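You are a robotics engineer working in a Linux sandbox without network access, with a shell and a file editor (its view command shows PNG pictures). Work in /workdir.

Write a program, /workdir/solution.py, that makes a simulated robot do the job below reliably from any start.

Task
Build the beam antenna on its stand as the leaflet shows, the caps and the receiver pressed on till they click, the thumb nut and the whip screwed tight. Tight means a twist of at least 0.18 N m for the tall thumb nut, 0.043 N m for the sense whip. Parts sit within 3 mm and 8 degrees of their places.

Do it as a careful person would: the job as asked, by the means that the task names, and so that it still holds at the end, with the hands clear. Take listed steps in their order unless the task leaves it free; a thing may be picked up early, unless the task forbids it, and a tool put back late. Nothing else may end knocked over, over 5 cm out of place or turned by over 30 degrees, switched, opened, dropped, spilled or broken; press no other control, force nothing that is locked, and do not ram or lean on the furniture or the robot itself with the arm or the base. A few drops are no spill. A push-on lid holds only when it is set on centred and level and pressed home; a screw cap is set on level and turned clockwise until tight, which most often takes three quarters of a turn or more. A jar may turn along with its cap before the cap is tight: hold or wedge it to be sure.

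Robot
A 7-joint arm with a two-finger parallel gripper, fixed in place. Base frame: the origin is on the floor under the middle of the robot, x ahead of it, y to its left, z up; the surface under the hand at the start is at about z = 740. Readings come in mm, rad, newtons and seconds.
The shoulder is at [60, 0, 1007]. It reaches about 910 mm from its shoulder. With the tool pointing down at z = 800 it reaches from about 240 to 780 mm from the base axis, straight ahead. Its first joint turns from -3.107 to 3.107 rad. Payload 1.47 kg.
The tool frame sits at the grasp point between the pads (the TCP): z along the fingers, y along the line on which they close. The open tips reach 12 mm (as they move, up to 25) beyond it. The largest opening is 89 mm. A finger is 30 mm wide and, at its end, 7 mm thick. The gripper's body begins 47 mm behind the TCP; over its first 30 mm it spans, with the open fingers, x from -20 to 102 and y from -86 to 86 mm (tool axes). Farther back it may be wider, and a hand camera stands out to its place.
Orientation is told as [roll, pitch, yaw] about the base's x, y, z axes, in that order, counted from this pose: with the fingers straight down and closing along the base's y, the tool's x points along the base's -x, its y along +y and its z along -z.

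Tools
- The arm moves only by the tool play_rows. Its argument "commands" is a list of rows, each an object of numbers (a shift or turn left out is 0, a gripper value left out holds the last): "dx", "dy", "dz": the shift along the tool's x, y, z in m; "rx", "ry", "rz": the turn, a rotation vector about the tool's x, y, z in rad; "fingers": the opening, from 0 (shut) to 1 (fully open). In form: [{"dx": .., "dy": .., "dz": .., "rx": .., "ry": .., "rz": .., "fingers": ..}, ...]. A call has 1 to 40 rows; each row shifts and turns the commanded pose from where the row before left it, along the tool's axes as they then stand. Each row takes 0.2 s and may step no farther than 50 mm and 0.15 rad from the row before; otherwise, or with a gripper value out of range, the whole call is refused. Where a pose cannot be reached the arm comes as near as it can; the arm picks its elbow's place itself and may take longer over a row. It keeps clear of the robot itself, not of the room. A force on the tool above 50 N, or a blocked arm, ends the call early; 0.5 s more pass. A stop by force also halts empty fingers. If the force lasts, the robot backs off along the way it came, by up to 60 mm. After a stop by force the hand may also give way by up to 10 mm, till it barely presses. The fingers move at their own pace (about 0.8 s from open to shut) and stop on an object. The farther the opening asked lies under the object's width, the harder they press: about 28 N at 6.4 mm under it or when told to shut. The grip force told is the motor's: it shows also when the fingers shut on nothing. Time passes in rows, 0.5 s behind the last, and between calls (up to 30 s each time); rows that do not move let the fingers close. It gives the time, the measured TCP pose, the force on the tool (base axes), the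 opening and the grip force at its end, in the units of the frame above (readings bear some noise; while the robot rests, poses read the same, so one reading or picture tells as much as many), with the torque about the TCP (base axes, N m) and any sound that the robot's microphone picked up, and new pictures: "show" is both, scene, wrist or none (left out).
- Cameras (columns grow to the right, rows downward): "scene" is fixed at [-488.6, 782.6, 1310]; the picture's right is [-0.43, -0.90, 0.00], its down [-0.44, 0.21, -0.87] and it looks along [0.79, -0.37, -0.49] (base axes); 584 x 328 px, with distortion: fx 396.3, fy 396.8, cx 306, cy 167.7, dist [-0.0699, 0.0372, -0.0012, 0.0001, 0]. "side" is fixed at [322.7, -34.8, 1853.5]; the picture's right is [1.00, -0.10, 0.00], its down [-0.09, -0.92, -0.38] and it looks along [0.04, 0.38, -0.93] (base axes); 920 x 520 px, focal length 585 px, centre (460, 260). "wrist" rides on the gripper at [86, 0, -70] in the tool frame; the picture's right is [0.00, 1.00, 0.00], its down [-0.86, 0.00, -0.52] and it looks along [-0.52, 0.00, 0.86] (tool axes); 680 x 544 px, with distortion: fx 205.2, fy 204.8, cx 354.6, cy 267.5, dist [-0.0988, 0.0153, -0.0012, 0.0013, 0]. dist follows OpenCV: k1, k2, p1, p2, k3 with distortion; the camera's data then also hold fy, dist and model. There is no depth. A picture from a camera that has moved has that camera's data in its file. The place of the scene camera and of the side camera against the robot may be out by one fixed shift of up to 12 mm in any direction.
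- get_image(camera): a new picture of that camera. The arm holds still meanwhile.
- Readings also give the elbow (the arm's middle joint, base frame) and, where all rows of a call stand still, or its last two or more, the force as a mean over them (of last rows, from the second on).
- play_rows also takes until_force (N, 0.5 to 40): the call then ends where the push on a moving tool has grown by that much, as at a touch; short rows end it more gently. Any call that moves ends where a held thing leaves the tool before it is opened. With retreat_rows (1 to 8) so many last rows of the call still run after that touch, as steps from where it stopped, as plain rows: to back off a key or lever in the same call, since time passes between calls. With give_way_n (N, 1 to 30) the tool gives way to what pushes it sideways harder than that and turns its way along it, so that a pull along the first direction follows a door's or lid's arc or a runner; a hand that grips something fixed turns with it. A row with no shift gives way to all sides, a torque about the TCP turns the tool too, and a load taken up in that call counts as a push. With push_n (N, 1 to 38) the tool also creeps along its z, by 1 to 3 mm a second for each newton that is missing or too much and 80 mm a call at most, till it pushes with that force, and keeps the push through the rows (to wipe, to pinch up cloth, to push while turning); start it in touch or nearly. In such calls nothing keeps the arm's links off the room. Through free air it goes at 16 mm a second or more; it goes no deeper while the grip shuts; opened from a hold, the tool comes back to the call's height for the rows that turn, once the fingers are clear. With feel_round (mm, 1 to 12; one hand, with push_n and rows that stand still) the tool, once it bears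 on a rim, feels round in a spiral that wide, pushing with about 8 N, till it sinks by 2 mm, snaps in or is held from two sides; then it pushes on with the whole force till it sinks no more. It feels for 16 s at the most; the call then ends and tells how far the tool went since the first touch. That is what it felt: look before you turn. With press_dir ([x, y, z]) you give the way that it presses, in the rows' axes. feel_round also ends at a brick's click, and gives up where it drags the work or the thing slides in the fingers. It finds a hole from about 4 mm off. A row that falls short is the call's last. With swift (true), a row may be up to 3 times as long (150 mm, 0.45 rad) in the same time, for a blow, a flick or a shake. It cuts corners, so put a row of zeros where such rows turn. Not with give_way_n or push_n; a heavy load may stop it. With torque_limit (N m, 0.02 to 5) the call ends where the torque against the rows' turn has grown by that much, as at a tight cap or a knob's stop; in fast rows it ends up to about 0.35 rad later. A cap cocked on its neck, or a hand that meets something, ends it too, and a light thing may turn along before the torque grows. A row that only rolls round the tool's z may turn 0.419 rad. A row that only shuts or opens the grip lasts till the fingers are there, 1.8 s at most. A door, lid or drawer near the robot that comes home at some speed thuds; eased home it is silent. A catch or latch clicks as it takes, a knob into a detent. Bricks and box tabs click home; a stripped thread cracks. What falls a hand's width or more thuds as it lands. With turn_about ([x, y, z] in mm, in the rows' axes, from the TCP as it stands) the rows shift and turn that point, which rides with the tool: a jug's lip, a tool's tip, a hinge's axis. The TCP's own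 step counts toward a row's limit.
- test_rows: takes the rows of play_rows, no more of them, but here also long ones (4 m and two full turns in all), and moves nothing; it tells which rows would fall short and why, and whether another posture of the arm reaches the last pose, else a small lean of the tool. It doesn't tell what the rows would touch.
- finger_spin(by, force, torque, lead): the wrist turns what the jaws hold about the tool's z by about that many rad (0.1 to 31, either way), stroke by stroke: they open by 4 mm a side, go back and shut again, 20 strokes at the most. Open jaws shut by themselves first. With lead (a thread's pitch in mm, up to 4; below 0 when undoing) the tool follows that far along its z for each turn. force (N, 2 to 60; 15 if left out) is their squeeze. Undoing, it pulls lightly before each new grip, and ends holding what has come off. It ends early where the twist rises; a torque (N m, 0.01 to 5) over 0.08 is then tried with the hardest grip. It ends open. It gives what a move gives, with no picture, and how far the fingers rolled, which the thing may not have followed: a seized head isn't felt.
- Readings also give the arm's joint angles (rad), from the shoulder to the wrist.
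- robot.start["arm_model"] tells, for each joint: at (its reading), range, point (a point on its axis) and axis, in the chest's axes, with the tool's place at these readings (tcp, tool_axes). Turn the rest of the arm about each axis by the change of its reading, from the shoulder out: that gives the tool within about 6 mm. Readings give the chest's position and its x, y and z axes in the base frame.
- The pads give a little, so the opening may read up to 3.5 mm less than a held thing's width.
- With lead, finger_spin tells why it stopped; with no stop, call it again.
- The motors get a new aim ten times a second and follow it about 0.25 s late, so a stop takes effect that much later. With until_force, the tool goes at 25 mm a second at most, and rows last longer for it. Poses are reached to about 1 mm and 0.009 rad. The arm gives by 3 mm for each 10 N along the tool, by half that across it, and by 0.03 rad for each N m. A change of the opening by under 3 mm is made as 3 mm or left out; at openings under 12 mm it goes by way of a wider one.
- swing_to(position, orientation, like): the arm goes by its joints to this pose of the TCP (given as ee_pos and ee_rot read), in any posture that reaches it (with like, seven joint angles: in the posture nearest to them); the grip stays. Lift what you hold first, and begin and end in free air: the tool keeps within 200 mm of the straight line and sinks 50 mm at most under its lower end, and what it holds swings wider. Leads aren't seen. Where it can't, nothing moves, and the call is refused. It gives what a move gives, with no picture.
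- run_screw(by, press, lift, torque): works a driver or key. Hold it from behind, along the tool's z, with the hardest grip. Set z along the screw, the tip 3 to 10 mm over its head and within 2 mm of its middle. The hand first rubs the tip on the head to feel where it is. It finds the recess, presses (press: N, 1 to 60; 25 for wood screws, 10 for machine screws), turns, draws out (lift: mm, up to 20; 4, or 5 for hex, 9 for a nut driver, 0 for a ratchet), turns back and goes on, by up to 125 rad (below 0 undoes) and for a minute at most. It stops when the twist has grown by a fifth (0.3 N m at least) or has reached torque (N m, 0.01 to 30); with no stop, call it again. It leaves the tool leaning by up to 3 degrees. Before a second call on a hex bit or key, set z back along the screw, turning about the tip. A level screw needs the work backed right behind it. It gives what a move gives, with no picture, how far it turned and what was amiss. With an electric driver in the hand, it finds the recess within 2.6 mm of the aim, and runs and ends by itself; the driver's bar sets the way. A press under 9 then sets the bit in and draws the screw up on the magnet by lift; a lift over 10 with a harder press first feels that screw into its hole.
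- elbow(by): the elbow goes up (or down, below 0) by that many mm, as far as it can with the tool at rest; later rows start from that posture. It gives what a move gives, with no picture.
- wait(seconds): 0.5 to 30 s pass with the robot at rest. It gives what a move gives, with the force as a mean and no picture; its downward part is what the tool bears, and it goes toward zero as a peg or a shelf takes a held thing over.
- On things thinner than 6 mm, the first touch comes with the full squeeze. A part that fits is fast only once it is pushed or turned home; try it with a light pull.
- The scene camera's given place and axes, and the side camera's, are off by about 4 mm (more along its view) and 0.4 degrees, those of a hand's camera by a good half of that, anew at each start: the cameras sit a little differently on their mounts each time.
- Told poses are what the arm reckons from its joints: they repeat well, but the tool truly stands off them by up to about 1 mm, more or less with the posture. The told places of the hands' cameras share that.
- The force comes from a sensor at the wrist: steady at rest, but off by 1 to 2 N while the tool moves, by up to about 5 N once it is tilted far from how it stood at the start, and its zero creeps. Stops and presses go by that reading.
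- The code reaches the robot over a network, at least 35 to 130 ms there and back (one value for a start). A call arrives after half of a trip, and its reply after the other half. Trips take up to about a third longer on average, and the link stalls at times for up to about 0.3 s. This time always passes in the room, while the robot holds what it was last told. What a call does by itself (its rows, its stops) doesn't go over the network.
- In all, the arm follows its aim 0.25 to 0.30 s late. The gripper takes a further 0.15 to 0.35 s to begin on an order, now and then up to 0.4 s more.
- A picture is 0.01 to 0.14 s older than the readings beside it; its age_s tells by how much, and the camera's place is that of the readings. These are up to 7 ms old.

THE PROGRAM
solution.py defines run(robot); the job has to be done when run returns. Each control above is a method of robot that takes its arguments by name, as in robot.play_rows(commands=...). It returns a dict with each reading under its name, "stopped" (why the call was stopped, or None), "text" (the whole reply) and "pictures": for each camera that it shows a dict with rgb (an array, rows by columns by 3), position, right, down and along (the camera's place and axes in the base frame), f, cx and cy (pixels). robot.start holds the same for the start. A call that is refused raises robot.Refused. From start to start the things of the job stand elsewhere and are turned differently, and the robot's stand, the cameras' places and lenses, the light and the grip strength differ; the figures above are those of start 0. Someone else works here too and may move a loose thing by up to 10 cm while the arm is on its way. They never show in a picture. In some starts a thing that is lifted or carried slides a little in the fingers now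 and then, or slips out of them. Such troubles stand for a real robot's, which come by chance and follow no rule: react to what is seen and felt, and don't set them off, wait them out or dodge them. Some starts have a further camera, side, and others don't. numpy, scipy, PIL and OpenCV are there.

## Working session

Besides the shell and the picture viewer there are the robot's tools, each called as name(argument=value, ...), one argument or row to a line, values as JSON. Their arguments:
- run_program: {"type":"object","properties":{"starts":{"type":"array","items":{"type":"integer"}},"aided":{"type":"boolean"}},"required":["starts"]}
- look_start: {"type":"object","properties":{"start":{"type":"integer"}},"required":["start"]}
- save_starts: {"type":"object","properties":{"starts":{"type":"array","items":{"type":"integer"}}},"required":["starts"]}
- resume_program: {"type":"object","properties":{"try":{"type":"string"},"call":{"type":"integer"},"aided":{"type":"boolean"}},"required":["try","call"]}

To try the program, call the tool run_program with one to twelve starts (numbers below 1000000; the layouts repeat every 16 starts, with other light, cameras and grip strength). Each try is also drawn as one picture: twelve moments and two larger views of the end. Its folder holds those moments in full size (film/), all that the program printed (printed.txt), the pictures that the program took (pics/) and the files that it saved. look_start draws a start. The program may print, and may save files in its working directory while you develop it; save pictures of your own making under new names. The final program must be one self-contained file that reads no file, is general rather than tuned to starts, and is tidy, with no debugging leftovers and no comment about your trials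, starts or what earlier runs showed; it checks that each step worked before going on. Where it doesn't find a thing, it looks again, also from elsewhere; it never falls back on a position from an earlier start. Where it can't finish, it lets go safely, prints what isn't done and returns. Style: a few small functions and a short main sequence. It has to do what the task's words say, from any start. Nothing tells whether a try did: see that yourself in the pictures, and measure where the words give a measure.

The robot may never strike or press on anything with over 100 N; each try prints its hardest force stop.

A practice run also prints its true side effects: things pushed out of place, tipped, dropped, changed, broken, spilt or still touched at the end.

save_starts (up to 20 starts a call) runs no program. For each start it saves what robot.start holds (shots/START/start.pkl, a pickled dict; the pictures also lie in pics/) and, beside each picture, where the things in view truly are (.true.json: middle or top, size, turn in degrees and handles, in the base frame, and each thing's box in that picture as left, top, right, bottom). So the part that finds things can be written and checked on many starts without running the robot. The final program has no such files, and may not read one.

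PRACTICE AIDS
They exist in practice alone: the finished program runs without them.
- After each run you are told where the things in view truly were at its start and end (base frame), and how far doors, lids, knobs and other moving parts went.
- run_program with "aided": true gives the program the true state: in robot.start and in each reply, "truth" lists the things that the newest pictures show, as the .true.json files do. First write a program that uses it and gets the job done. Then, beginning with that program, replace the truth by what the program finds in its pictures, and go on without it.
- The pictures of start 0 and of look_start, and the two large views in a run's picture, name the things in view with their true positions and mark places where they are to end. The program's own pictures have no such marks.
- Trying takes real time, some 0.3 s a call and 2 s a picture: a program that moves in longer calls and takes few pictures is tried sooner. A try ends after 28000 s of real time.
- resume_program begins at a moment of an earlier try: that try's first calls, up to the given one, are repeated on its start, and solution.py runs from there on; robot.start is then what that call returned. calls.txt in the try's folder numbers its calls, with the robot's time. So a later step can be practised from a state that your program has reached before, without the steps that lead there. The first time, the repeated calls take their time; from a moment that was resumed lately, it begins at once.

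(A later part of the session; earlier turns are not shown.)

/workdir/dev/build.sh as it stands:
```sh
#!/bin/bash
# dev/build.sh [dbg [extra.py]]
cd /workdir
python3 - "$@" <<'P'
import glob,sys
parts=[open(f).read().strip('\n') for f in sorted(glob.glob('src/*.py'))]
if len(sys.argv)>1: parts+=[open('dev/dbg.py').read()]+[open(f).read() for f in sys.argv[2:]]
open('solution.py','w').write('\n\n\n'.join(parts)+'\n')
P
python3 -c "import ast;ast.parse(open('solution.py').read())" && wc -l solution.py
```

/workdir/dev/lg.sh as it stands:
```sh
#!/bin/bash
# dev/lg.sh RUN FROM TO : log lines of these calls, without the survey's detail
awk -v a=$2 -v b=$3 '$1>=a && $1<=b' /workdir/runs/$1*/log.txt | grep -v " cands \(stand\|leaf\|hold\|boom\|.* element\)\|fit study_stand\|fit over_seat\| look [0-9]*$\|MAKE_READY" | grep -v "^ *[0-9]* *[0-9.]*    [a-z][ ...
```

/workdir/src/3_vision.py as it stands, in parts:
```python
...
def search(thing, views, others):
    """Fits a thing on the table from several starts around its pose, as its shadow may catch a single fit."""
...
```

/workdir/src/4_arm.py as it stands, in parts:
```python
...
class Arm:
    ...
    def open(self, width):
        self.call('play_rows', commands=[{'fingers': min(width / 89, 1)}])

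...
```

```bash
cd /workdir; python3 - <<'E'
import glob,re
for f in sorted(glob.glob('runs/0[34]*/log.txt')):
    if f[5:8] in ('040','041') : continue
    L=open(f).read().split('\n')
    for i,l in enumerate(L):
        if 'SETBACK' in l and 'left the tool' in l:
            g=next(j for j in range(i,0,-1) if ' GRASP' in L[j]); p=next((j for j in range(i,g,-1) if 'plan width' in L[j]),None)
            ng=sum(' GRASP' in x for x in L[:g+1])
            print(f[5:-8],'grasp#',ng,re.sub(r'\s+',' ',L[g])[:90])
            if p: print('     ',re.sub(r'\s+',' ',L[p])[:130])
            for x in L[p-1:i]:
                if ' . ' in x: print('        ',re.sub(r'\s+',' ',x)[:105])
E
```

```text
031_start1 grasp# 1  18 57.3 GRASP thumb nut[433.8 116.1 747.2] y-156.0 t78.0
       26 76.3 plan width 25 grip [-0.0 15.8 42.2] y90.0 t40.5 target [394.0 418.0 740.0] y-120.0 t0.0
          26 76.3 . play_ n1 o0 [421.0 150.0 771.2] y-83.3 t37.5 F [-0.3 -0.1 0. ] o 25.1 28.2
          27 78.0 . play_ n5 [420.8 149.4 906.2] y-83.3 t37.4 F [0. 0.2 0.1] o 25.1 27.3
          28 79.7 . swing [396.0 267.2 885.4] y-58.8 t23.7 F [0.3 0.1 0.7] o 25.1 27.9 [0.62 0.28 0.03 1.9 0.04 1.
          29 81.5 . swing [407.5 410.5 916.9] y-30.1 t40.7 F [ 0.1 -0.2 0. ] o 25.1 28.0 [0.6 0.49 0. 1.61 0.64 1.
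          30 82.7 . play_ n5 [407.6 410.5 827.7] y-30.0 t40.7 F [-0.3 0.4 0. ] o 0.0 22.7 heard: thud stopped in r
033_start3 grasp# 5  83 209.7 GRASP cap[146.6 736.0 739.9] y179.7 t0.0
       92 235.8 plan width 16 grip [1.0 1.7 32.5] y-120.0 t15.0 target [52.0 460.0 740.0] y-150.0 t0.0
          92 235.8 . play_ n1 o0 [146.7 735.8 772.3] y65.1 t15.3 F [ 0.4 -1. 1. ] o 15.1 27.7
          93 237.6 . play_ n5 [147.1 736.1 909.0] y65.0 t15.3 F [ 0.6 -1.1 0.6] o 0.0 23.2 heard: thud stopped in 
033_start3 grasp# 16  298 764.7 GRASP purple element[672.9 -16.9 739.8] y81.6 t0.0
       306 775.9 plan width 22 grip [-0.0 -0.2 27.9] y-90.0 t0.0 target [574.1 240.3 806.4] y135.8 t0.1
          306 775.9 . play_ n1 o0 [672.9 -16.6 767.7] y-8.4 t0.0 F [ 0.2 -0.7 0.7] o 22.1 28.0
          307 777.7 . play_ n5 [672.6 -16.8 903.3] y-8.4 t0.0 F [ 0.3 -0.7 0.3] o 22.1 27.5
          308 779.2 . swing [592.6 216.1 903.1] y39.0 t0.3 F [-1.3 2.4 1.2] o 0.0 19.8 [ 0.39 0.41 -0.01 1.69 -0. 
034_start12 grasp# 22  447 919.8 GRASP receiver[418.6 380.6 755.8] y85.1 t90.0
       455 938.0 plan width 44 grip [-0.0 15.3 23.1] y90.0 t44.9 target [524.8 143.9 816.9] y-90.4 t0.1
          455 938.0 . play_ n1 o0 [441.3 378.0 771.1] y174.9 t44.9 F [-0.1 0. 0.7] o 43.9 27.8
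          456 939.7 . play_ n5 [441.1 378.4 906.2] y175.0 t45.1 F [-0.3 0. 0.6] o 27.2 1.9 stopped in row 5: the h
034_start7 grasp# 10  162 340.4 GRASP thumb nut[574.0 168.0 740.0] y30.0 t0.0
       170 353.4 plan width 25 grip [0.0 0.0 47.4] y90.0 t0.0 target [412.2 397.9 805.8] y-45.5 t0.1
          170 353.4 . play_ n1 o0 [573.6 168.8 787.4] y120.1 t0.2 F [-0.3 0.1 0.5] o 25.2 28.1
          171 355.1 . play_ n5 [573.0 168.7 922.4] y120.1 t0.3 F [-0.2 -0.3 -0.5] o 25.2 27.7
          172 356.6 . swing [548.4 226.7 923.0] y105.3 t0.3 F [-0.6 1.9 0.2] o 0.0 19.8 [ 0.37 0.27 0.07 1.83 -0.0
034_start8 grasp# 14  350 853.2 GRASP blue element[639.6 -277.4 740.5] y93.0 t0.0
       358 887.0 plan width 22 grip [0.0 -0.4 27.9] y-90.0 t0.0 target [522.1 291.1 806.1] y90.7 t0.1
          358 887.0 . play_ n1 o0 [639.5 -277.5 768.4] y2.8 t0.0 F [ 0.8 1.2 -0.2] o 22.1 27.7
          359 888.9 . play_ n5 [639.3 -278.0 903.5] y2.8 t0.0 F [ 0.9 0.9 -0.3] o 0.0 20.6 heard: thud stopped in 
039_start22 grasp# 4  67 149.2 GRASP cap[264.3 508.5 739.9] y99.8 t0.0
       75 163.1 plan width 16 grip [-0.0 0.0 29.2] y-15.0 t0.0 target [-78.0 604.0 740.0] y105.0 t0.0
          75 163.1 . play_ n1 o0 [263.7 509.1 769.1] y83.8 t0.0 F [ 0.6 -0.1 0.2] o 16.0 27.9
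          76 164.8 . play_ n5 [263.2 508.6 903.4] y83.8 t0.0 F [ 0. -0.5 -0.1] o 0.0 23.4 stopped in row 5: the he
039_start27 grasp# 7  123 240.0 GRASP whip[412.4 304.0 748.7] y130.4 t93.1
       132 253.5 plan width 10.3 grip [-0.0 25.9 42.4] y-90.0 t63.1 target [302.0 546.0 740.0] y90.0 t0.0
          132 253.5 . play_ n1 o0 [444.3 331.6 772.3] y41.4 t30.0 F [-0.1 0.1 0.4] o 10.4 28.0
          133 255.3 . play_ n5 [444.2 331.9 908.6] y41.5 t29.9 F [0. 0. 0.2] o 0.0 23.0 heard: thud stopped in row
039_start27 grasp# 14  290 692.9 GRASP yellow element[437.1 -344.3 740.5] y166.1 t0.1
       298 703.4 plan width 22 grip [0.0 -0.3 27.3] y90.0 t0.1 target [523.4 -3.9 806.6] y-89.4 t0.2
          298 703.4 . play_ n1 o0 [436.4 -343.8 767.8] y-103.8 t0.2 F [-0.1 0.1 -0.2] o 22.1 28.0
          299 705.1 . play_ n5 [436.2 -343.4 902.6] y-103.7 t0.3 F [ 0. -0.1 -0.7] o 22.1 27.6
          300 706.6 . swing [508.1 -192.9 903.0] y-56.4 t0.3 F [-0.1 3.6 0.6] o 0.0 20.3 [-0.4 0.13 -0.01 2.07 0.0
039_start27 grasp# 17  366 820.2 GRASP purple element[367.1 -298.1 740.2] y0.1 t0.1
       374 833.0 plan width 22 grip [-0.0 -0.5 28.0] y-90.0 t0.0 target [524.8 -137.0 807.8] y90.5 t0.2
          374 833.0 . play_ n1 o0 [366.8 -298.2 768.2] y-89.7 t0.3 F [-0.5 0.1 -0.1] o 22.1 28.2
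          375 834.7 . play_ n5 [367.4 -297.8 903.5] y-89.8 t0.1 F [-0.3 -0.2 0. ] o 0.0 22.6 heard: thud stopped i
039_start27 grasp# 18  402 888.4 GRASP purple element[366.9 -298.9 740.3] y2.7 t0.0
       410 903.9 plan width 22 grip [0.0 0.3 28.0] y-90.0 t0.0 target [523.9 -136.9 806.5] y90.4 t0.3
          410 903.9 . play_ n1 o0 [367.5 -298.5 768.3] y-87.3 t0.2 F [-0.3 0.1 0.2] o 22.1 27.9
          411 905.6 . play_ n5 [366.8 -298.7 903.2] y-87.3 t0.2 F [-0.5 0.2 -0.2] o 22.1 28.1
          412 907.0 . swing [425.8 -255.3 904.3] y-59.4 t0.2 F [ 1.5 1.6 -0.7] o 0.0 22.8 [-0.63 0. 0.02 2.23 0. 0
039_start29 grasp# 8  132 266.5 GRASP boom[270.4 92.1 740.2] y-94.3 t0.7
       140 278.4 plan width 16 grip [-49.9 0.0 27.9] y-0.0 t0.1 target [523.0 39.5 789.7] y-89.9 t0.3
          140 278.4 . play_ n1 o0 [274.3 142.4 768.1] y-94.4 t0.6 F [-0.2 0.3 0.3] o 16.1 27.8
          141 279.9 . play_ n5 [273.6 142.4 873.2] y-94.4 t0.4 F [ 0.1 0.1 -0.1] o 0.0 22.2 stopped in row 4: the 
039_start31 grasp# 3  51 126.0 GRASP green element[750.3 -384.1 739.5] y67.5 t0.0
       59 141.0 plan width 6.4 grip [0.0 48.6 31.2] y-90.0 t37.5 target [360.0 348.0 740.0] y180.0 t0.0
          59 141.0 . play_ n1 o0 [706.3 -365.4 770.7] y-21.8 t37.6 F [0.1 0.2 0. ] o 6.5 27.3
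          60 142.7 . play_ n5 [706.0 -365.7 876.3] y-21.8 t37.6 F [ 0. 0.2 -0.1] o 0.0 22.6 stopped in row 4: the 
039_start31 grasp# 7  140 310.0 GRASP receiver[642.8 171.6 755.9] y78.6 t89.9
       148 324.1 plan width 44 grip [0.0 16.0 14.2] y-90.0 t89.8 target [616.0 118.0 756.0] y180.0 t90.0
          148 324.1 . play_ n1 o0 [656.8 168.9 771.9] y-11.3 t0.0 F [-0.1 0. -0.3] o 44.0 27.6
          149 325.8 . play_ n5 [656.2 168.6 907.4] y-11.4 t0.2 F [-0.2 0. -1. ] o 44.0 27.4
          150 328.6 . swing [620.5 135.8 907.2] y80.0 t0.2 F [ 0.4 -0.3 -0.1] o 3.1 2.7 [ 0.23 0.41 0.01 1.68 -0.0
042_start50 grasp# 9  161 480.4 GRASP blue element[469.7 -472.5 739.9] y171.4 t0.1
       168 491.8 plan width 22 grip [0.0 -0.0 28.0] y-90.0 t0.1 target [522.8 90.0 805.5] y90.3 t0.2
          168 491.8 . play_ n1 o0 [469.1 -472.2 767.9] y81.5 t0.2 F [-0.7 -0.3 0.3] o 22.0 27.7
          169 493.5 . play_ n5 [469.2 -471.9 902.7] y81.5 t0.2 F [-0.8 -0.2 -0.3] o 0.0 22.8 heard: thud stopped i
042_start53 grasp# 5  83 180.8 GRASP cap[557.0 207.7 739.8] y-22.6 t0.0
       91 194.6 plan width 16 grip [0.0 0.1 29.7] y75.0 t0.0 target [330.0 312.0 740.0] y-15.0 t0.0
          91 194.6 . play_ n1 o0 [557.9 209.3 769.5] y50.2 t0.2 F [0.1 0.2 0.1] o 15.9 27.5
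          92 196.3 . play_ n5 [557.1 208.8 904.8] y50.1 t0.2 F [ 0. 0.3 -0.5] o 0.0 21.5 stopped in row 5: the hel
042_start56 grasp# 8  158 344.9 GRASP receiver[564.9 264.8 756.0] y-105.3 t90.2
       166 358.9 plan width 44 grip [-0.0 15.2 13.9] y-90.0 t90.2 target [332.0 194.0 756.0] y-90.0 t90.0
          166 358.9 . play_ n1 o0 [551.7 268.4 771.2] y-15.2 t0.2 F [0.5 0.4 0. ] o 43.9 27.6
          167 360.5 . play_ n5 [551.4 268.6 905.7] y-15.2 t0.3 F [ 0.4 0.6 -0.6] o 43.9 27.3
          168 362.0 . swing [423.7 239.2 931.5] y-6.9 t1.2 F [1.3 0.8 2.7] o 21.8 2.2 [ 0.52 -0.09 0.06 2.25 0.01 
042_start59 grasp# 7  112 236.3 GRASP whip[412.3 303.4 748.1] y130.8 t93.1
       121 251.0 plan width 10.3 grip [0.0 25.3 42.1] y-90.0 t63.1 target [302.0 546.0 740.0] y90.0 t0.0
          121 251.0 . play_ n1 o0 [443.9 330.9 771.1] y41.2 t30.2 F [ 0. -0.5 -0.2] o 10.4 23.8
          122 252.8 . play_ n5 [443.4 330.5 907.8] y41.2 t30.0 F [-0.2 -0.3 -0.3] o 10.4 23.7
          123 254.9 . swing [406.6 402.9 895.8] y17.5 t42.3 F [-0.2 -0.5 -0.3] o 10.4 24.1 [ 1.13 0.56 -0.01 1.57 
          124 257.1 . swing [279.0 544.2 918.2] y0.2 t62.1 F [-0.2 -0.5 -0.3] o 0.0 19.3 [ 1.51 0.47 0.02 1.82 -1.
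043_start60 grasp# 11  213 581.6 GRASP orange element[547.7 -466.0 740.2] y30.8 t0.0
       221 611.8 plan width 22 grip [-0.0 0.1 28.0] y-90.0 t0.0 target [522.6 -15.5 805.9] y90.2 t0.1
          221 611.8 . play_ n1 o0 [547.9 -465.8 768.2] y-59.3 t0.1 F [0. 0. 0.8] o 21.9 27.8
          222 613.4 . play_ n5 [547.4 -465.7 872.4] y-59.3 t0.1 F [0. 0. 0.6] o 0.0 22.7 stopped in row 4: the hel
043_start64 grasp# 25  570 1042.1 GRASP whip[108.0 626.0 740.0] y-120.0 t0.0
       579 1056.7 plan width 10.3 grip [-0.1 -0.1 58.8] y-135.0 t0.0 target [295.2 579.5 845.6] y-149.0 t0.1
          579 1056.7 . play_ n1 o0 [108.9 624.4 798.8] y105.0 t0.0 F [-1.1 0.2 0.1] o 10.3 26.6
          580 1058.5 . play_ n5 [109.2 624.0 934.3] y104.9 t0.0 F [-1. 0.3 -0.5] o 0.0 21.2 stopped in row 5: the 
043_start65 grasp# 1  19 59.5 GRASP whip[328.6 353.1 748.8] y-111.0 t93.0
       27 78.8 plan width 10.3 grip [0.0 24.3 47.8] y90.0 t48.0 target [442.0 420.0 740.0] y60.0 t0.0
          27 78.8 . play_ n1 o0 [283.6 369.7 770.5] y-21.1 t44.8 F [ 0. 0.8 -0.1] o 10.4 28.1
          28 80.5 . play_ n5 [282.8 368.9 905.9] y-21.4 t45.1 F [ 0. 0.2 -0.5] o 10.4 28.1
          29 83.1 . swing [348.0 408.5 918.2] y64.3 t46.3 F [0.4 0.2 0. ] o 10.4 28.0 [ 1.22 0.25 0.06 2.01 -0.88 
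          30 85.8 . swing [420.6 432.0 923.0] y150.1 t48.0 F [-0.4 0.8 -0.4] o 10.4 28.6 [ 1.15 0.43 0.02 1.76 -0.
          31 87.4 . play_ n5 [420.8 432.4 803.2] y149.9 t48.0 F [0. 1. 0.] o 0.0 22.9 heard: thud stopped in row 5
043_start66 grasp# 7  117 222.3 GRASP thumb nut[610.0 88.0 740.0] y0.0 t0.0
       125 234.0 plan width 25 grip [0.0 -0.1 47.5] y90.0 t0.0 target [522.8 -60.5 805.7] y-90.3 t0.3
          125 234.0 . play_ n1 o0 [609.3 88.1 787.5] y90.0 t0.1 F [ 0.4 -0.1 1.4] o 24.8 26.5
          126 235.6 . play_ n5 [609.1 88.3 922.0] y90.0 t0.2 F [ 0. -0.2 -0.7] o 24.8 26.8
          127 237.2 . swing [581.5 16.9 926.0] y53.1 t0.0 F [ 1. -2.5 0.7] o 0.0 19.9 [ 0.07 0.21 -0.04 1.9 0.01 1
043_start66 grasp# 9  169 320.0 GRASP thumb nut[608.0 60.0 747.3] y150.0 t78.0
       177 332.2 plan width 25 grip [-0.0 17.6 37.4] y-90.0 t55.5 target [608.0 60.0 740.0] y180.0 t0.0
          177 332.2 . play_ n1 o0 [625.7 90.5 772.3] y60.0 t22.5 F [ 0.6 -0.2 0.2] o 24.3 26.4
          178 334.0 . play_ n5 [625.7 90.2 908.1] y60.0 t22.5 F [ 0.5 -0.2 0.2] o 24.3 26.9
          179 335.6 . swing [582.9 77.8 878.5] y75.4 t28.7 F [ 0.5 -0.4 -0.1] o 24.3 26.8 [-0.01 0.57 0.01 1.51 0.
          180 337.7 . swing [608.4 42.8 912.5] y90.3 t55.3 F [ 0. 0.1 -0.2] o 0.0 19.1 [-0.28 0.51 0.02 1.72 0.93 
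```

```bash
cd /workdir; sed -n 134,156p runs/044_start76/calls.txt | tr '\n' ';'; echo; grep '^12 ' /tmp/f.txt | cut -c1-900; python3 - <<'E'
import cv2,numpy as np
ims=[cv2.imread(f'/workdir/runs/044_start76/pics/{n}_wrist.png')[:430] for n in ('140','157','159','013')]
cv2.imwrite('/tmp/v.png',np.vstack([np.hstack(ims[:2]),np.hstack(ims[2:])]))
E
```

```text
134 284.5 s swing_to;135 286.1 s play_rows;136 289.1 s swing_to;137 291.0 s swing_to;138 292.7 s play_rows;139 295.2 s swing_to;140 296.1 s play_rows;141 298.7 s swing_to;142 299.5 s play_rows;143 307.4 s swing_to;144 309.7 s swing_to;145 310.6 s play_rows;146 313.2 s swing_to;147 314.0 s play_rows;148 316.6 s swing_to;149 317.4 s play_rows;150 327.4 s swing_to;151 329.8 s swing_to;152 330.7 s play_rows;153 333.2 s swing_to;154 334.1 s play_rows;155 336.6 s swing_to;156 337.4 s play_rows;
12 19+12s *whip[r324 t45/48 s-12 d3.0 w10] <228,343> *cap[r631 t0/0 s0 d5.0 w16] <226,326> *cap[r542 t0/0 s-0 d5.0 w16] <242,184> *green[r615 t0/0 s0 d5.0 w22] <193,94> *orange[r758 t8/7 s0 d3.0 w22] <195,89> *thumb[r468 t38/40 s-4 d5.0 w25] <219,13> | receiver[r567 t45/45 s-4 d6.5 w44] sq[3]
```

View /tmp/v.png

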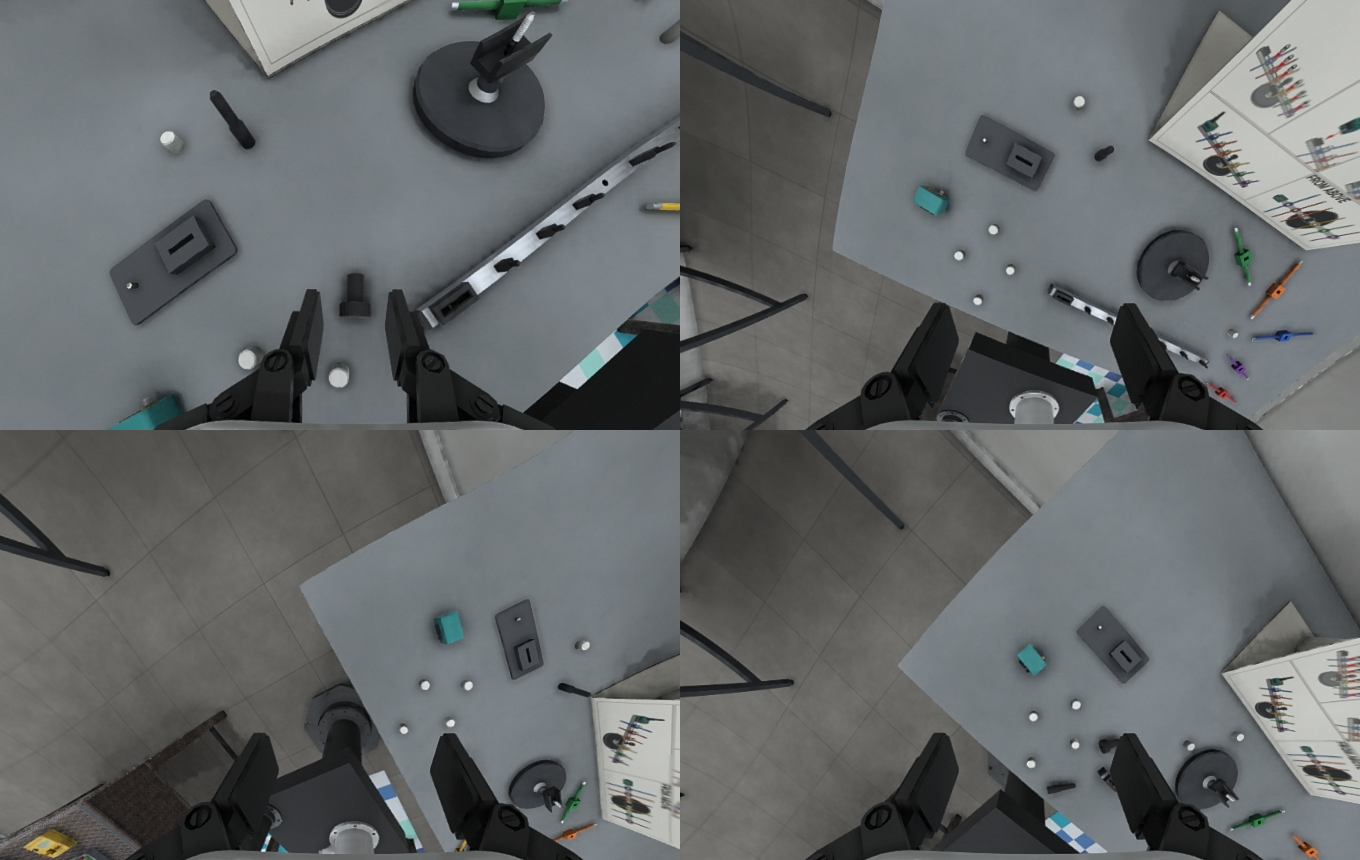

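```bash
cd /workdir; dev/build.sh dbg
```

```text
1575 solution.py
```

run_program(
  starts=[75,76,77,82],
  aided=false,
)

```text
start 75: the program ran to its end; ended at 1458 s after 686 calls; force stops 0; side effects: none; picture: runs/045_start75/film.png
truly, at the start (base frame, mm): antenna boom middle [371.0, 16.0, 759.0], turned -87.0 degrees; blue antenna element middle [547.0, -297.0, 747.0], turned 30.0 degrees; red antenna element middle [303.0, -263.0, 747.0], turned -7.0 degrees; orange antenna element middle [664.0, -346.0, 747.0], turned -11.0 degrees; yellow antenna element middle [436.0, -344.0, 747.0], turned -14.0 degrees; green antenna element middle [473.0, -122.0, 747.0], turned 136.0 degrees; purple antenna element middle [367.0, -298.0, 747.0], turned 0.0 degrees; tall thumb nut middle [296.0, 349.0, 751.0], turned 179.0 degrees; push cap middle [311.0, 175.0, 747.0], turned 41.0 degrees; push cap middle [452.0, 263.0, 747.0], turned 116.0 degrees; push cap middle [529.0, 164.0, 747.0], turned -71.0 degrees; push cap middle [500.0, 567.0, 747.0], turned 20.0 degrees; push cap middle [373.0, 398.0, 747.0], turned -95.0 degrees; push cap middle [423.0, 155.0, 747.0], turned 75.0 degrees; signal receiver middle [639.0, 280.0, 756.0], turned -62.0 degrees; sense whip middle [435.0, 322.0, 747.0], turned 41.0 degrees
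truly, at the end (base frame, mm): antenna boom middle [523.0, 57.0, 809.0], turned -90.0 degrees; blue antenna element middle [522.0, 191.0, 813.0], turned 90.0 degrees; red antenna element middle [522.0, 138.0, 813.0], turned 90.0 degrees; orange antenna element middle [523.0, 85.0, 813.0], turned 90.0 degrees; yellow antenna element middle [523.0, -3.0, 813.0], turned 90.0 degrees; green antenna element middle [523.0, -69.0, 813.0], turned 90.0 degrees; purple antenna element middle [524.0, -135.0, 813.0], turned 90.0 degrees; tall thumb nut middle [523.0, 40.0, 823.0], turned -46.0 degrees; push cap middle [523.0, 85.0, 828.0], turned 12.0 degrees; push cap middle [522.0, 191.0, 828.0], turned 26.0 degrees; push cap middle [522.0, 138.0, 828.0], turned -26.0 degrees; push cap middle [524.0, -135.0, 828.0], turned 85.0 degrees; push cap middle [524.0, -69.0, 828.0], turned -95.0 degrees; push cap middle [523.0, -3.0, 828.0], turned -60.0 degrees; signal receiver middle [522.0, 245.0, 831.0], turned -90.0 degrees; sense whip middle [522.0, 254.0, 875.0], turned 133.0 degrees
Starting the step anew: [call 62 carry step 0] stopped in row 5: the held thing left the tool; the commanded pose is now the measured one
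Starting the step anew: [call 191 carry step 0] stopped in row 5: the held thing left the tool; the commanded pose is now the measured one
Starting the step anew: [call 605 inspect step 14] the receiver does not sit on its seat
The antenna is built.
calls 686 looks 117 sim 1458s real 2247s cpu 284s

start 76: the program ran to its end; ended at 1067 s after 487 calls; force stops 0; side effects: none; picture: runs/045_start76/film.png
truly, at the start (base frame, mm): antenna boom middle [376.0, -86.0, 759.0], turned -91.0 degrees; blue antenna element middle [519.0, -448.0, 747.0], turned -151.0 degrees; red antenna element middle [310.0, -444.0, 747.0], turned -9.0 degrees; orange antenna element middle [605.0, -455.0, 747.0], turned -177.0 degrees; yellow antenna element middle [283.0, -201.0, 747.0], turned -36.0 degrees; green antenna element middle [555.0, -264.0, 747.0], turned -117.0 degrees; purple antenna element middle [397.0, -413.0, 747.0], turned -15.0 degrees; tall thumb nut middle [427.0, 163.0, 751.0], turned -35.0 degrees; push cap middle [433.0, 267.0, 747.0], turned 106.0 degrees; push cap middle [380.0, 211.0, 747.0], turned -70.0 degrees; push cap middle [540.0, 40.0, 747.0], turned 40.0 degrees; push cap middle [364.0, 305.0, 747.0], turned -81.0 degrees; push cap middle [294.0, 241.0, 747.0], turned 122.0 degrees; push cap middle [630.0, -26.0, 747.0], turned 19.0 degrees; signal receiver middle [434.0, 378.0, 756.0], turned 85.0 degrees; sense whip middle [296.0, 158.0, 747.0], turned -37.0 degrees
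truly, at the end (base frame, mm): antenna boom middle [523.0, -43.0, 809.0], turned -90.0 degrees; blue antenna element middle [523.0, 90.0, 813.0], turned -90.0 degrees; red antenna element middle [523.0, 37.0, 813.0], turned 90.0 degrees; orange antenna element middle [523.0, -16.0, 813.0], turned 90.0 degrees; yellow antenna element middle [523.0, -104.0, 813.0], turned -90.0 degrees; green antenna element middle [523.0, -169.0, 813.0], turned -90.0 degrees; purple antenna element middle [522.0, -235.0, 813.0], turned 90.0 degrees; tall thumb nut middle [523.0, -60.0, 823.0], turned 42.0 degrees; push cap middle [523.0, -103.0, 828.0], turned 106.0 degrees; push cap middle [523.0, 91.0, 828.0], turned -70.0 degrees; push cap middle [523.0, 38.0, 828.0], turned 114.0 degrees; push cap middle [522.0, -235.0, 828.0], turned -81.0 degrees; push cap middle [522.0, -169.0, 828.0], turned 88.0 degrees; push cap middle [523.0, -15.0, 828.0], turned 123.0 degrees; signal receiver middle [523.0, 145.0, 831.0], turned -89.0 degrees; sense whip middle [523.0, 154.0, 875.0], turned -86.0 degrees
The antenna is built.
calls 487 looks 68 sim 1067s real 1682s cpu 133s

start 77: the program ran to its end; ended at 1049 s after 497 calls; force stops 0; side effects: none; picture: runs/045_start77/film.png
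truly, at the start (base frame, mm): antenna boom middle [272.0, 109.0, 759.0], turned -94.0 degrees; blue antenna element middle [537.0, -319.0, 747.0], turned 18.0 degrees; red antenna element middle [322.0, -356.0, 747.0], turned 11.0 degrees; orange antenna element middle [802.0, -317.0, 747.0], turned -100.0 degrees; yellow antenna element middle [482.0, -164.0, 747.0], turned -98.0 degrees; green antenna element middle [609.0, -184.0, 747.0], turned 3.0 degrees; purple antenna element middle [457.0, -287.0, 747.0], turned 3.0 degrees; tall thumb nut middle [433.0, 425.0, 751.0], turned -138.0 degrees; push cap middle [382.0, 341.0, 747.0], turned -39.0 degrees; push cap middle [503.0, 158.0, 747.0], turned -81.0 degrees; push cap middle [672.0, 382.0, 747.0], turned 173.0 degrees; push cap middle [459.0, 308.0, 747.0], turned -74.0 degrees; push cap middle [435.0, 359.0, 747.0], turned 102.0 degrees; push cap middle [325.0, 121.0, 747.0], turned 179.0 degrees; signal receiver middle [612.0, 258.0, 756.0], turned -85.0 degrees; sense whip middle [515.0, 221.0, 747.0], turned -91.0 degrees
truly, at the end (base frame, mm): antenna boom middle [523.0, 56.0, 809.0], turned -89.0 degrees; blue antenna element middle [521.0, 190.0, 813.0], turned 91.0 degrees; red antenna element middle [522.0, 137.0, 813.0], turned 91.0 degrees; orange antenna element middle [522.0, 84.0, 813.0], turned -89.0 degrees; yellow antenna element middle [524.0, -4.0, 813.0], turned 91.0 degrees; green antenna element middle [524.0, -70.0, 813.0], turned 91.0 degrees; purple antenna element middle [525.0, -136.0, 813.0], turned 91.0 degrees; tall thumb nut middle [523.0, 40.0, 823.0], turned -175.0 degrees; push cap middle [524.0, -70.0, 828.0], turned -38.0 degrees; push cap middle [521.0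, 190.0, 828.0], turned 176.0 degrees; push cap middle [522.0, 137.0, 828.0], turned 144.0 degrees; push cap middle [523.0, -4.0, 828.0], turned -89.0 degrees; push cap middle [525.0, -136.0, 828.0], turned 73.0 degrees; push cap middle [522.0, 84.0, 828.0], turned 135.0 degrees; signal receiver middle [520.0, 244.0, 831.0], turned -89.0 degrees; sense whip middle [520.0, 253.0, 875.0], turned -102.0 degrees
The antenna is built.
calls 497 looks 70 sim 1049s real 1663s cpu 139s

start 82: the program ran to its end; ended at 1135 s after 516 calls; force stops 0; side effects: none; picture: runs/045_start82/film.png
truly, at the start (base frame, mm): antenna boom middle [308.0, -55.0, 759.0], turned -94.0 degrees; blue antenna element middle [469.0, -472.0, 747.0], turned -9.0 degrees; red antenna element middle [389.0, -517.0, 747.0], turned -13.0 degrees; orange antenna element middle [569.0, -203.0, 747.0], turned -109.0 degrees; yellow antenna element middle [417.0, -163.0, 747.0], turned -6.0 degrees; green antenna element middle [629.0, -373.0, 747.0], turned 5.0 degrees; purple antenna element middle [371.0, -335.0, 747.0], turned 93.0 degrees; tall thumb nut middle [632.0, 80.0, 751.0], turned 82.0 degrees; push cap middle [477.0, 313.0, 747.0], turned 34.0 degrees; push cap middle [472.0, 155.0, 747.0], turned -61.0 degrees; push cap middle [372.0, 217.0, 747.0], turned -128.0 degrees; push cap middle [676.0, 152.0, 747.0], turned -52.0 degrees; push cap middle [507.0, 41.0, 747.0], turned 180.0 degrees; push cap middle [360.0, 61.0, 747.0], turned -151.0 degrees; signal receiver middle [396.0, 336.0, 756.0], turned -98.0 degrees; sense whip middle [712.0, 228.0, 747.0], turned -31.0 degrees
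truly, at the end (base frame, mm): antenna boom middle [523.0, -44.0, 809.0], turned -90.0 degrees; blue antenna element middle [523.0, 90.0, 813.0], turned 90.0 degrees; red antenna element middle [524.0, 37.0, 813.0], turned 90.0 degrees; orange antenna element middle [523.0, -16.0, 813.0], turned -90.0 degrees; yellow antenna element middle [523.0, -104.0, 813.0], turned 90.0 degrees; green antenna element middle [523.0, -170.0, 813.0], turned 90.0 degrees; purple antenna element middle [523.0, -236.0, 813.0], turned 90.0 degrees; tall thumb nut middle [523.0, -60.0, 823.0], turned 4.0 degrees; push cap middle [523.0, -236.0, 828.0], turned 34.0 degrees; push cap middle [523.0, 90.0, 828.0], turned -53.0 degrees; push cap middle [523.0, -170.0, 828.0], turned -153.0 degrees; push cap middle [523.0, -16.0, 828.0], turned -67.0 degrees; push cap middle [523.0, -104.0, 828.0], turned -106.0 degrees; push cap middle [523.0, 37.0, 828.0], turned 134.0 degrees; signal receiver middle [523.0, 144.0, 831.0], turned -90.0 degrees; sense whip middle [523.0, 153.0, 875.0], turned 93.0 degrees
Starting the step anew: [call 31 carry step 0] stopped in row 5: the held thing left the tool; the commanded pose is now the measured one
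The antenna is built.
calls 516 looks 83 sim 1135s real 1776s cpu 172s
```

```bash
cd /workdir; dev/lg.sh 045_start75 584 606 150; dev/lg.sh 045_start75 622 662 150 | grep -v "swing\|look \[\|search\|LOOK_"
```

```text
584 . play_ n2 [523.9 -134.1 894.2] y-29.7 t0.3 F [-0.3 -0.1 -0.7] o 24.9 0.0
584 INSPECT cap[524.3 -134.2 820.5] y-89.8 t0.4
585 . play_ n1 look [524.2 -134.3 894.5] y-29.7 t0.3 F [-0.2 -0.1 -0.5] o 24.9 0.0
585 fit inspect stand 0.52 [523.3 41.3 741.5] y-89.7 t0.3 moved [-0.22 -0.96 -0.1 ] turned 0.1 
585 fit inspect cap 0.37 [524.6 -134.6 820.6] y-89.7 t0.1 moved [ 0.31  0.47 -0.14] turned 0.3 
585 MOUNT_NEXT receiver
585 GRASP receiver[442.2 346.8 756.3] y-60.3 t90.0
586 . play_ n1 [524.5 -135.1 899.7] y-29.7 t0.3 F [-0.3  0.4 -0.8] o 24.9 0.0
587 . play_ n1 o58 [524.4 -135.0 899.6] y-29.7 t0.3 F [-0.2  0.1 -0.6] o 57.6 0.1
588 . swing [561.0 178.8 875.1] y0.0 t28.5 F [-0.5 -0.2 -0.9] o 57.6 0.0 [ 0.34  0.12  0.03  2.39  0.35  0.14 -0.02]
589 . swing [420.8 334.5 899.5] y29.5 t52.5 F [-0.4 -0.2 -1. ] o 57.6 0.1 [ 1.05  0.13 -0.02  2.69  0.69 -0.64 -0.26]
590 . play_ n3 [420.1 333.8 814.7] y29.3 t52.5 F [-1.5 -0.1 -0.7] o 57.6 0.0
590 LOCATE receiver[442.2 346.8 756.3] y-60.3 t90.0
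591 . play_ n1 look [420.1 333.9 815.1] y29.4 t52.5 F [-1.  -0.1 -0.8] o 57.6 0.1
591 search receiver 0.58 [442.3 346.2 756.3] y-60.2 t90.0 moved [ 0.16 -0.62 -0.  ]
592 . play_ n1 [420.5 333.4 815.1] y29.9 t52.5 F [-1.2 -0.1 -0.9] o 57.6 0.0
593 . play_ n9 F4 [420.3 332.7 769.6] y29.8 t52.5 F [-1.  -0.4 -1. ] o 57.6 0.1
594 . play_ n1 o0 [420.1 333.1 770.0] y29.9 t52.5 F [-0.9 -0.3 -0.7] o 44.0 22.8
594 plan width 44 grip [-0.0 13.7 25.8] y90.0 t37.5 target [522.1 245.0 818.5] y-89.7 t0.3
594 INSERT
594 CARRY
595 . play_ n5 [419.2 333.2 904.9] y29.8 t52.5 F [-1.1 -0.3 -1.2] o 44.0 23.2
596 . swing [483.4 424.3 850.8] y16.7 t28.0 F [-1.3 -0.3 -1.1] o 44.0 22.8 [ 0.78  0.36  0.02  2.11  0.54  0.23 -0.06]
597 . swing [527.3 390.7 854.4] y14.4 t20.2 F [-1.   0.2 -1.1] o 44.0 22.6 [0.57 0.62 0.01 1.52 0.39 1.08 0.16]
598 . swing [535.8 245.0 906.8] y0.4 t37.5 F [-0.7  0.1 -1.4] o 44.0 23.3 [ 0.37  0.88 -0.01  0.94  0.24  1.94  0.37]
599 . play_ n2 [535.7 245.3 862.6] y0.5 t37.6 F [-0.4  0.1 -1.1] o 44.0 22.6
600 . play_ n1 look [535.6 244.9 862.7] y0.4 t37.5 F [-0.5 -0.1 -1.1] o 44.0 22.8
600 fit carry receiver 0.33 [521.9 245.3 837.4] y-89.8 t0.7 moved [0.09 0.24 0.45] turned 0.5 
600 fit insert stand 0.42 [526.8 42.4 741.6] y-89.4 t0.1 moved [3.5  1.12 0.11] turned 0.3 
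601 . play_ n1 [538.9 246.9 852.3] y0.7 t37.8 F [-0.9  0.  -1.3] o 44.0 23.0
602 . play_ n4 F4 [539.3 246.2 847.4] y0.6 t37.9 F [-0.5 -0.3 -0.2] o 44.0 22.7 stopped in row 4: the force on the tool changed by as much as was aske
602 RELEASE
603 . play_ n1 o52 [539.3 246.2 847.4] y0.6 t37.9 F [-0.7 -0.1 -0.5] o 51.9 0.0
604 . play_ n2 [538.7 245.6 892.9] y0.6 t37.8 F [-0.7  0.  -0.5] o 51.9 0.0
604 INSPECT receiver[524.9 246.3 818.0] y-89.4 t0.1
605 . play_ n1 look [538.6 245.7 892.4] y0.6 t37.9 F [-0.8 -0.1 -0.6] o 51.9 0.0
605 fit inspect stand 0.39 [526.2 44.3 741.4] y-89.5 t0.2 moved [-0.59  1.89 -0.24] turned 0.2 
605 fit inspect receiver 0.05 [524.4 248.9 817.7] y-89.6 t0.7 moved [ 0.08  0.87 -0.45] turned 0.7 
605 SETBACK the receiver does not sit on its seat
605 LET_GO
606 . play_ n1 [539.0 246.1 902.0] y0.6 t37.9 F [-0.7  0.1 -1. ] o 51.9 0.1
606 SURVEY
606 LOOK_ROUND
624 REVIEW
624 fit refit holder 0.30 [552.8 394.6 740.8] y-89.9 t0.4 moved [-0.13 -1.23 -0.12] turned 0.1 
624 fit refit whip 0.87 [443.1 434.9 740.3] y60.0 t0.0 moved [-0.29 -0.05  0.03] turned 0.0 
624 fit refit stand 0.58 [523.7 42.1 740.8] y-89.5 t0.1 moved [-2.51 -2.27 -0.61] turned 0.3 
624 cands receiver 0.55:[377.0 244.7 756.2] y-110.4 t90.0 0.43:[377.3 245.5 756.1] y-110.7 t90.0 0.40:[377.0 244.4 756.0] y69.1 t90.0
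624 STUDY receiver[377.0 244.7 756.2] y-110.4 t90.0
631 cands receiver 0.46:[376.9 245.0 756.2] y-109.2 t89.9 0.33:[377.0 245.0 756.1] y71.0 t89.9
631 propped receiver
631 LAY_OUT
631 MOUNT_NEXT receiver
631 GRASP receiver[376.9 245.1 756.3] y-109.2 t89.9
632 . play_ n1 o58 [346.9 238.6 890.0] y-45.3 t0.3 F [-0.7  0.3 -0.3] o 58.1 0.1
633 . play_ n1 [346.6 238.2 896.5] y-45.3 t0.3 F [-0.6  0.1 -0.5] o 58.1 0.0
636 . play_ n3 [353.1 253.6 814.9] y-19.4 t52.6 F [-0.4  0.4 -0.3] o 58.1 0.1
636 LOCATE receiver[376.9 245.1 756.3] y-109.2 t89.9
638 . play_ n1 [353.3 253.0 814.4] y-18.8 t52.6 F [-0.3  0.  -0.6] o 58.1 0.0
639 . play_ n9 F4 [353.1 253.0 770.1] y-18.8 t52.6 F [-0.3  0.1 -0.7] o 58.1 0.2
640 . play_ n1 o0 [353.0 252.7 770.0] y-18.8 t52.5 F [-0.1  0.2 -0.6] o 44.0 22.9
640 plan width 44 grip [0.0 13.7 25.1] y90.0 t37.4 target [521.8 246.2 816.4] y-89.5 t0.1
640 INSERT
640 CARRY
641 . play_ n5 [352.9 253.1 904.5] y-18.7 t52.6 F [-0.2  0.2 -1.1] o 44.0 23.1
644 . play_ n2 [535.6 246.5 860.2] y0.1 t37.2 F [-0.5  0.2 -0.8] o 44.0 22.9
645 fit carry receiver 0.34 [521.7 246.5 835.2] y-89.7 t0.6 moved [-0.09  0.37  0.33] turned 0.5 
645 fit insert stand 0.60 [523.0 41.6 740.4] y-89.5 t0.1 moved [-0.72 -0.51 -0.36] turned 0.1 
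646 . play_ n1 [535.3 245.0 849.5] y0.1 t37.9 F [-0.6  0.3 -1.1] o 44.0 23.0
647 . play_ n4 F4 [536.0 245.1 842.5] y0.2 t37.8 F [ 0.  -0.2  0.4] o 44.0 23.3 stopped in row 4: the force on the tool changed by as much as was aske
647 RELEASE
648 . play_ n1 o52 [535.7 245.3 842.2] y0.2 t37.8 F [-0.8 -0.2 -0.3] o 51.9 0.1
649 . play_ n2 [535.7 245.2 887.5] y0.2 t37.8 F [-0.7  0.  -0.8] o 51.9 0.1
649 INSPECT receiver[521.2 245.6 816.4] y-89.5 t0.1
650 fit inspect stand 0.53 [524.0 42.4 740.3] y-89.4 t0.2 moved [ 1.02  0.89 -0.08] turned 0.2 
650 fit inspect receiver 0.54 [521.5 246.2 817.7] y-89.5 t0.2 moved [-0.17 -0.21  1.13] turned 0.2 
650 SQUEEZE receiver[521.5 246.2 817.7] y-89.5 t0.2
651 . play_ n1 [535.4 245.1 901.6] y0.1 t37.8 F [-0.5  0.2 -0.9] o 51.9 0.1
652 . play_ n1 o72 [535.3 245.4 901.8] y0.4 t37.8 F [-1.   0.  -0.5] o 71.9 0.2
656 . play_ n6 [452.3 244.6 831.3] y80.6 t78.2 F [-0.6 -0.3 -0.7] o 71.9 0.0
657 . play_ n13 F4 [500.6 237.3 822.1] y80.7 t78.2 F [-0.4  0.1 -0.9] o 71.9 0.1
658 . play_ n1 o0 [500.1 237.3 820.9] y80.6 t77.8 F [-0.8  0.1 -6.2] o 56.1 22.9 heard: snap
659 . play_ n1 o72 [500.1 237.3 820.8] y80.6 t77.7 F [-0.4 -0.3 -1.2] o 71.9 0.0
660 . play_ n5 [451.8 244.9 832.7] y80.7 t78.1 F [-0.3 -0.2 -1.3] o 71.9 0.0
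660 MOUNT_NEXT whip
660 GRASP whip[443.1 434.9 740.3] y60.0 t0.0
661 . play_ n4 [451.2 244.5 944.6] y80.7 t78.0 F [-0.6 -0.5 -1.1] o 71.5 0.0
662 . play_ n1 o24 [451.3 244.7 944.4] y80.7 t78.1 F [-0.2 -0.2 -1.1] o 24.9 0.0
```

```bash
cd /workdir; python3 - <<'E'
import glob,re
for f in sorted(glob.glob('runs/0[34]*/log.txt')):
    if f[5:8] in ('040','041','031') : continue
    L=open(f).read().split('\n')
    for i,l in enumerate(L):
        if 'SETBACK' in l and 'left the tool' in l:
            g=next(j for j in range(i,0,-1) if ' GRASP' in L[j]); name=re.search(r'GRASP ([a-z ]+)\[',L[g]).group(1)
            if name not in ('cap','whip','thumb nut'): continue
            mv=[x for x in L[g:i] if ' . ' in x][-2:]
            pos=[re.search(r'\[([^\]]*)\]',x).group(1) for x in mv]
            st=next((x for x in L[i:] if 'STUDY '+name in x),'-')
            print(f[5:-8],name,'swing' if 'swing' in mv[-1] else 'rows',pos,'->',re.sub(r'.*STUDY ','',st))
E
```

```text
033_start3 cap rows ['146.7 735.8 772.3', '147.1 736.1 909.0'] -> -
034_start7 thumb nut swing ['573.0 168.7 922.4', '548.4 226.7 923.0'] -> -
039_start22 cap rows ['263.7 509.1 769.1', '263.2 508.6 903.4'] -> cap[343.7 515.8 755.2] y-132.2 t180.0
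039_start27 whip rows ['444.3 331.6 772.3', '444.2 331.9 908.6'] -> whip[411.0 341.0 748.7] y-128.4 t93.0
042_start53 cap rows ['557.9 209.3 769.5', '557.1 208.8 904.8'] -> cap[477.1 247.0 739.8] y93.3 t0.0
042_start59 whip swing ['406.6 402.9 895.8', '279.0 544.2 918.2'] -> whip[165.2 -184.4 748.5] y56.4 t93.0
043_start64 whip rows ['108.9 624.4 798.8', '109.2 624.0 934.3'] -> whip[108.3 624.6 740.1] y-180.0 t0.0
043_start65 whip rows ['420.6 432.0 923.0', '420.8 432.4 803.2'] -> whip[442.8 418.8 739.9] y-180.0 t0.0
043_start66 thumb nut swing ['609.1 88.3 922.0', '581.5 16.9 926.0'] -> thumb nut[613.2 -3.9 747.2] y85.6 t78.0
043_start66 thumb nut swing ['582.9 77.8 878.5', '608.4 42.8 912.5'] -> thumb nut[632.6 5.3 747.3] y173.1 t78.1
045_start75 cap rows ['500.5 568.2 769.0', '500.2 568.1 904.1'] -> cap[481.7 564.2 740.0] y90.0 t0.0
045_start75 thumb nut rows ['435.7 201.8 913.4', '435.5 201.9 792.7'] -> thumb nut[444.0 138.8 747.5] y-84.2 t78.3
045_start82 whip rows ['626.6 135.5 903.8', '627.3 135.7 780.2'] -> whip[603.1 175.3 748.4] y-166.5 t93.0
```

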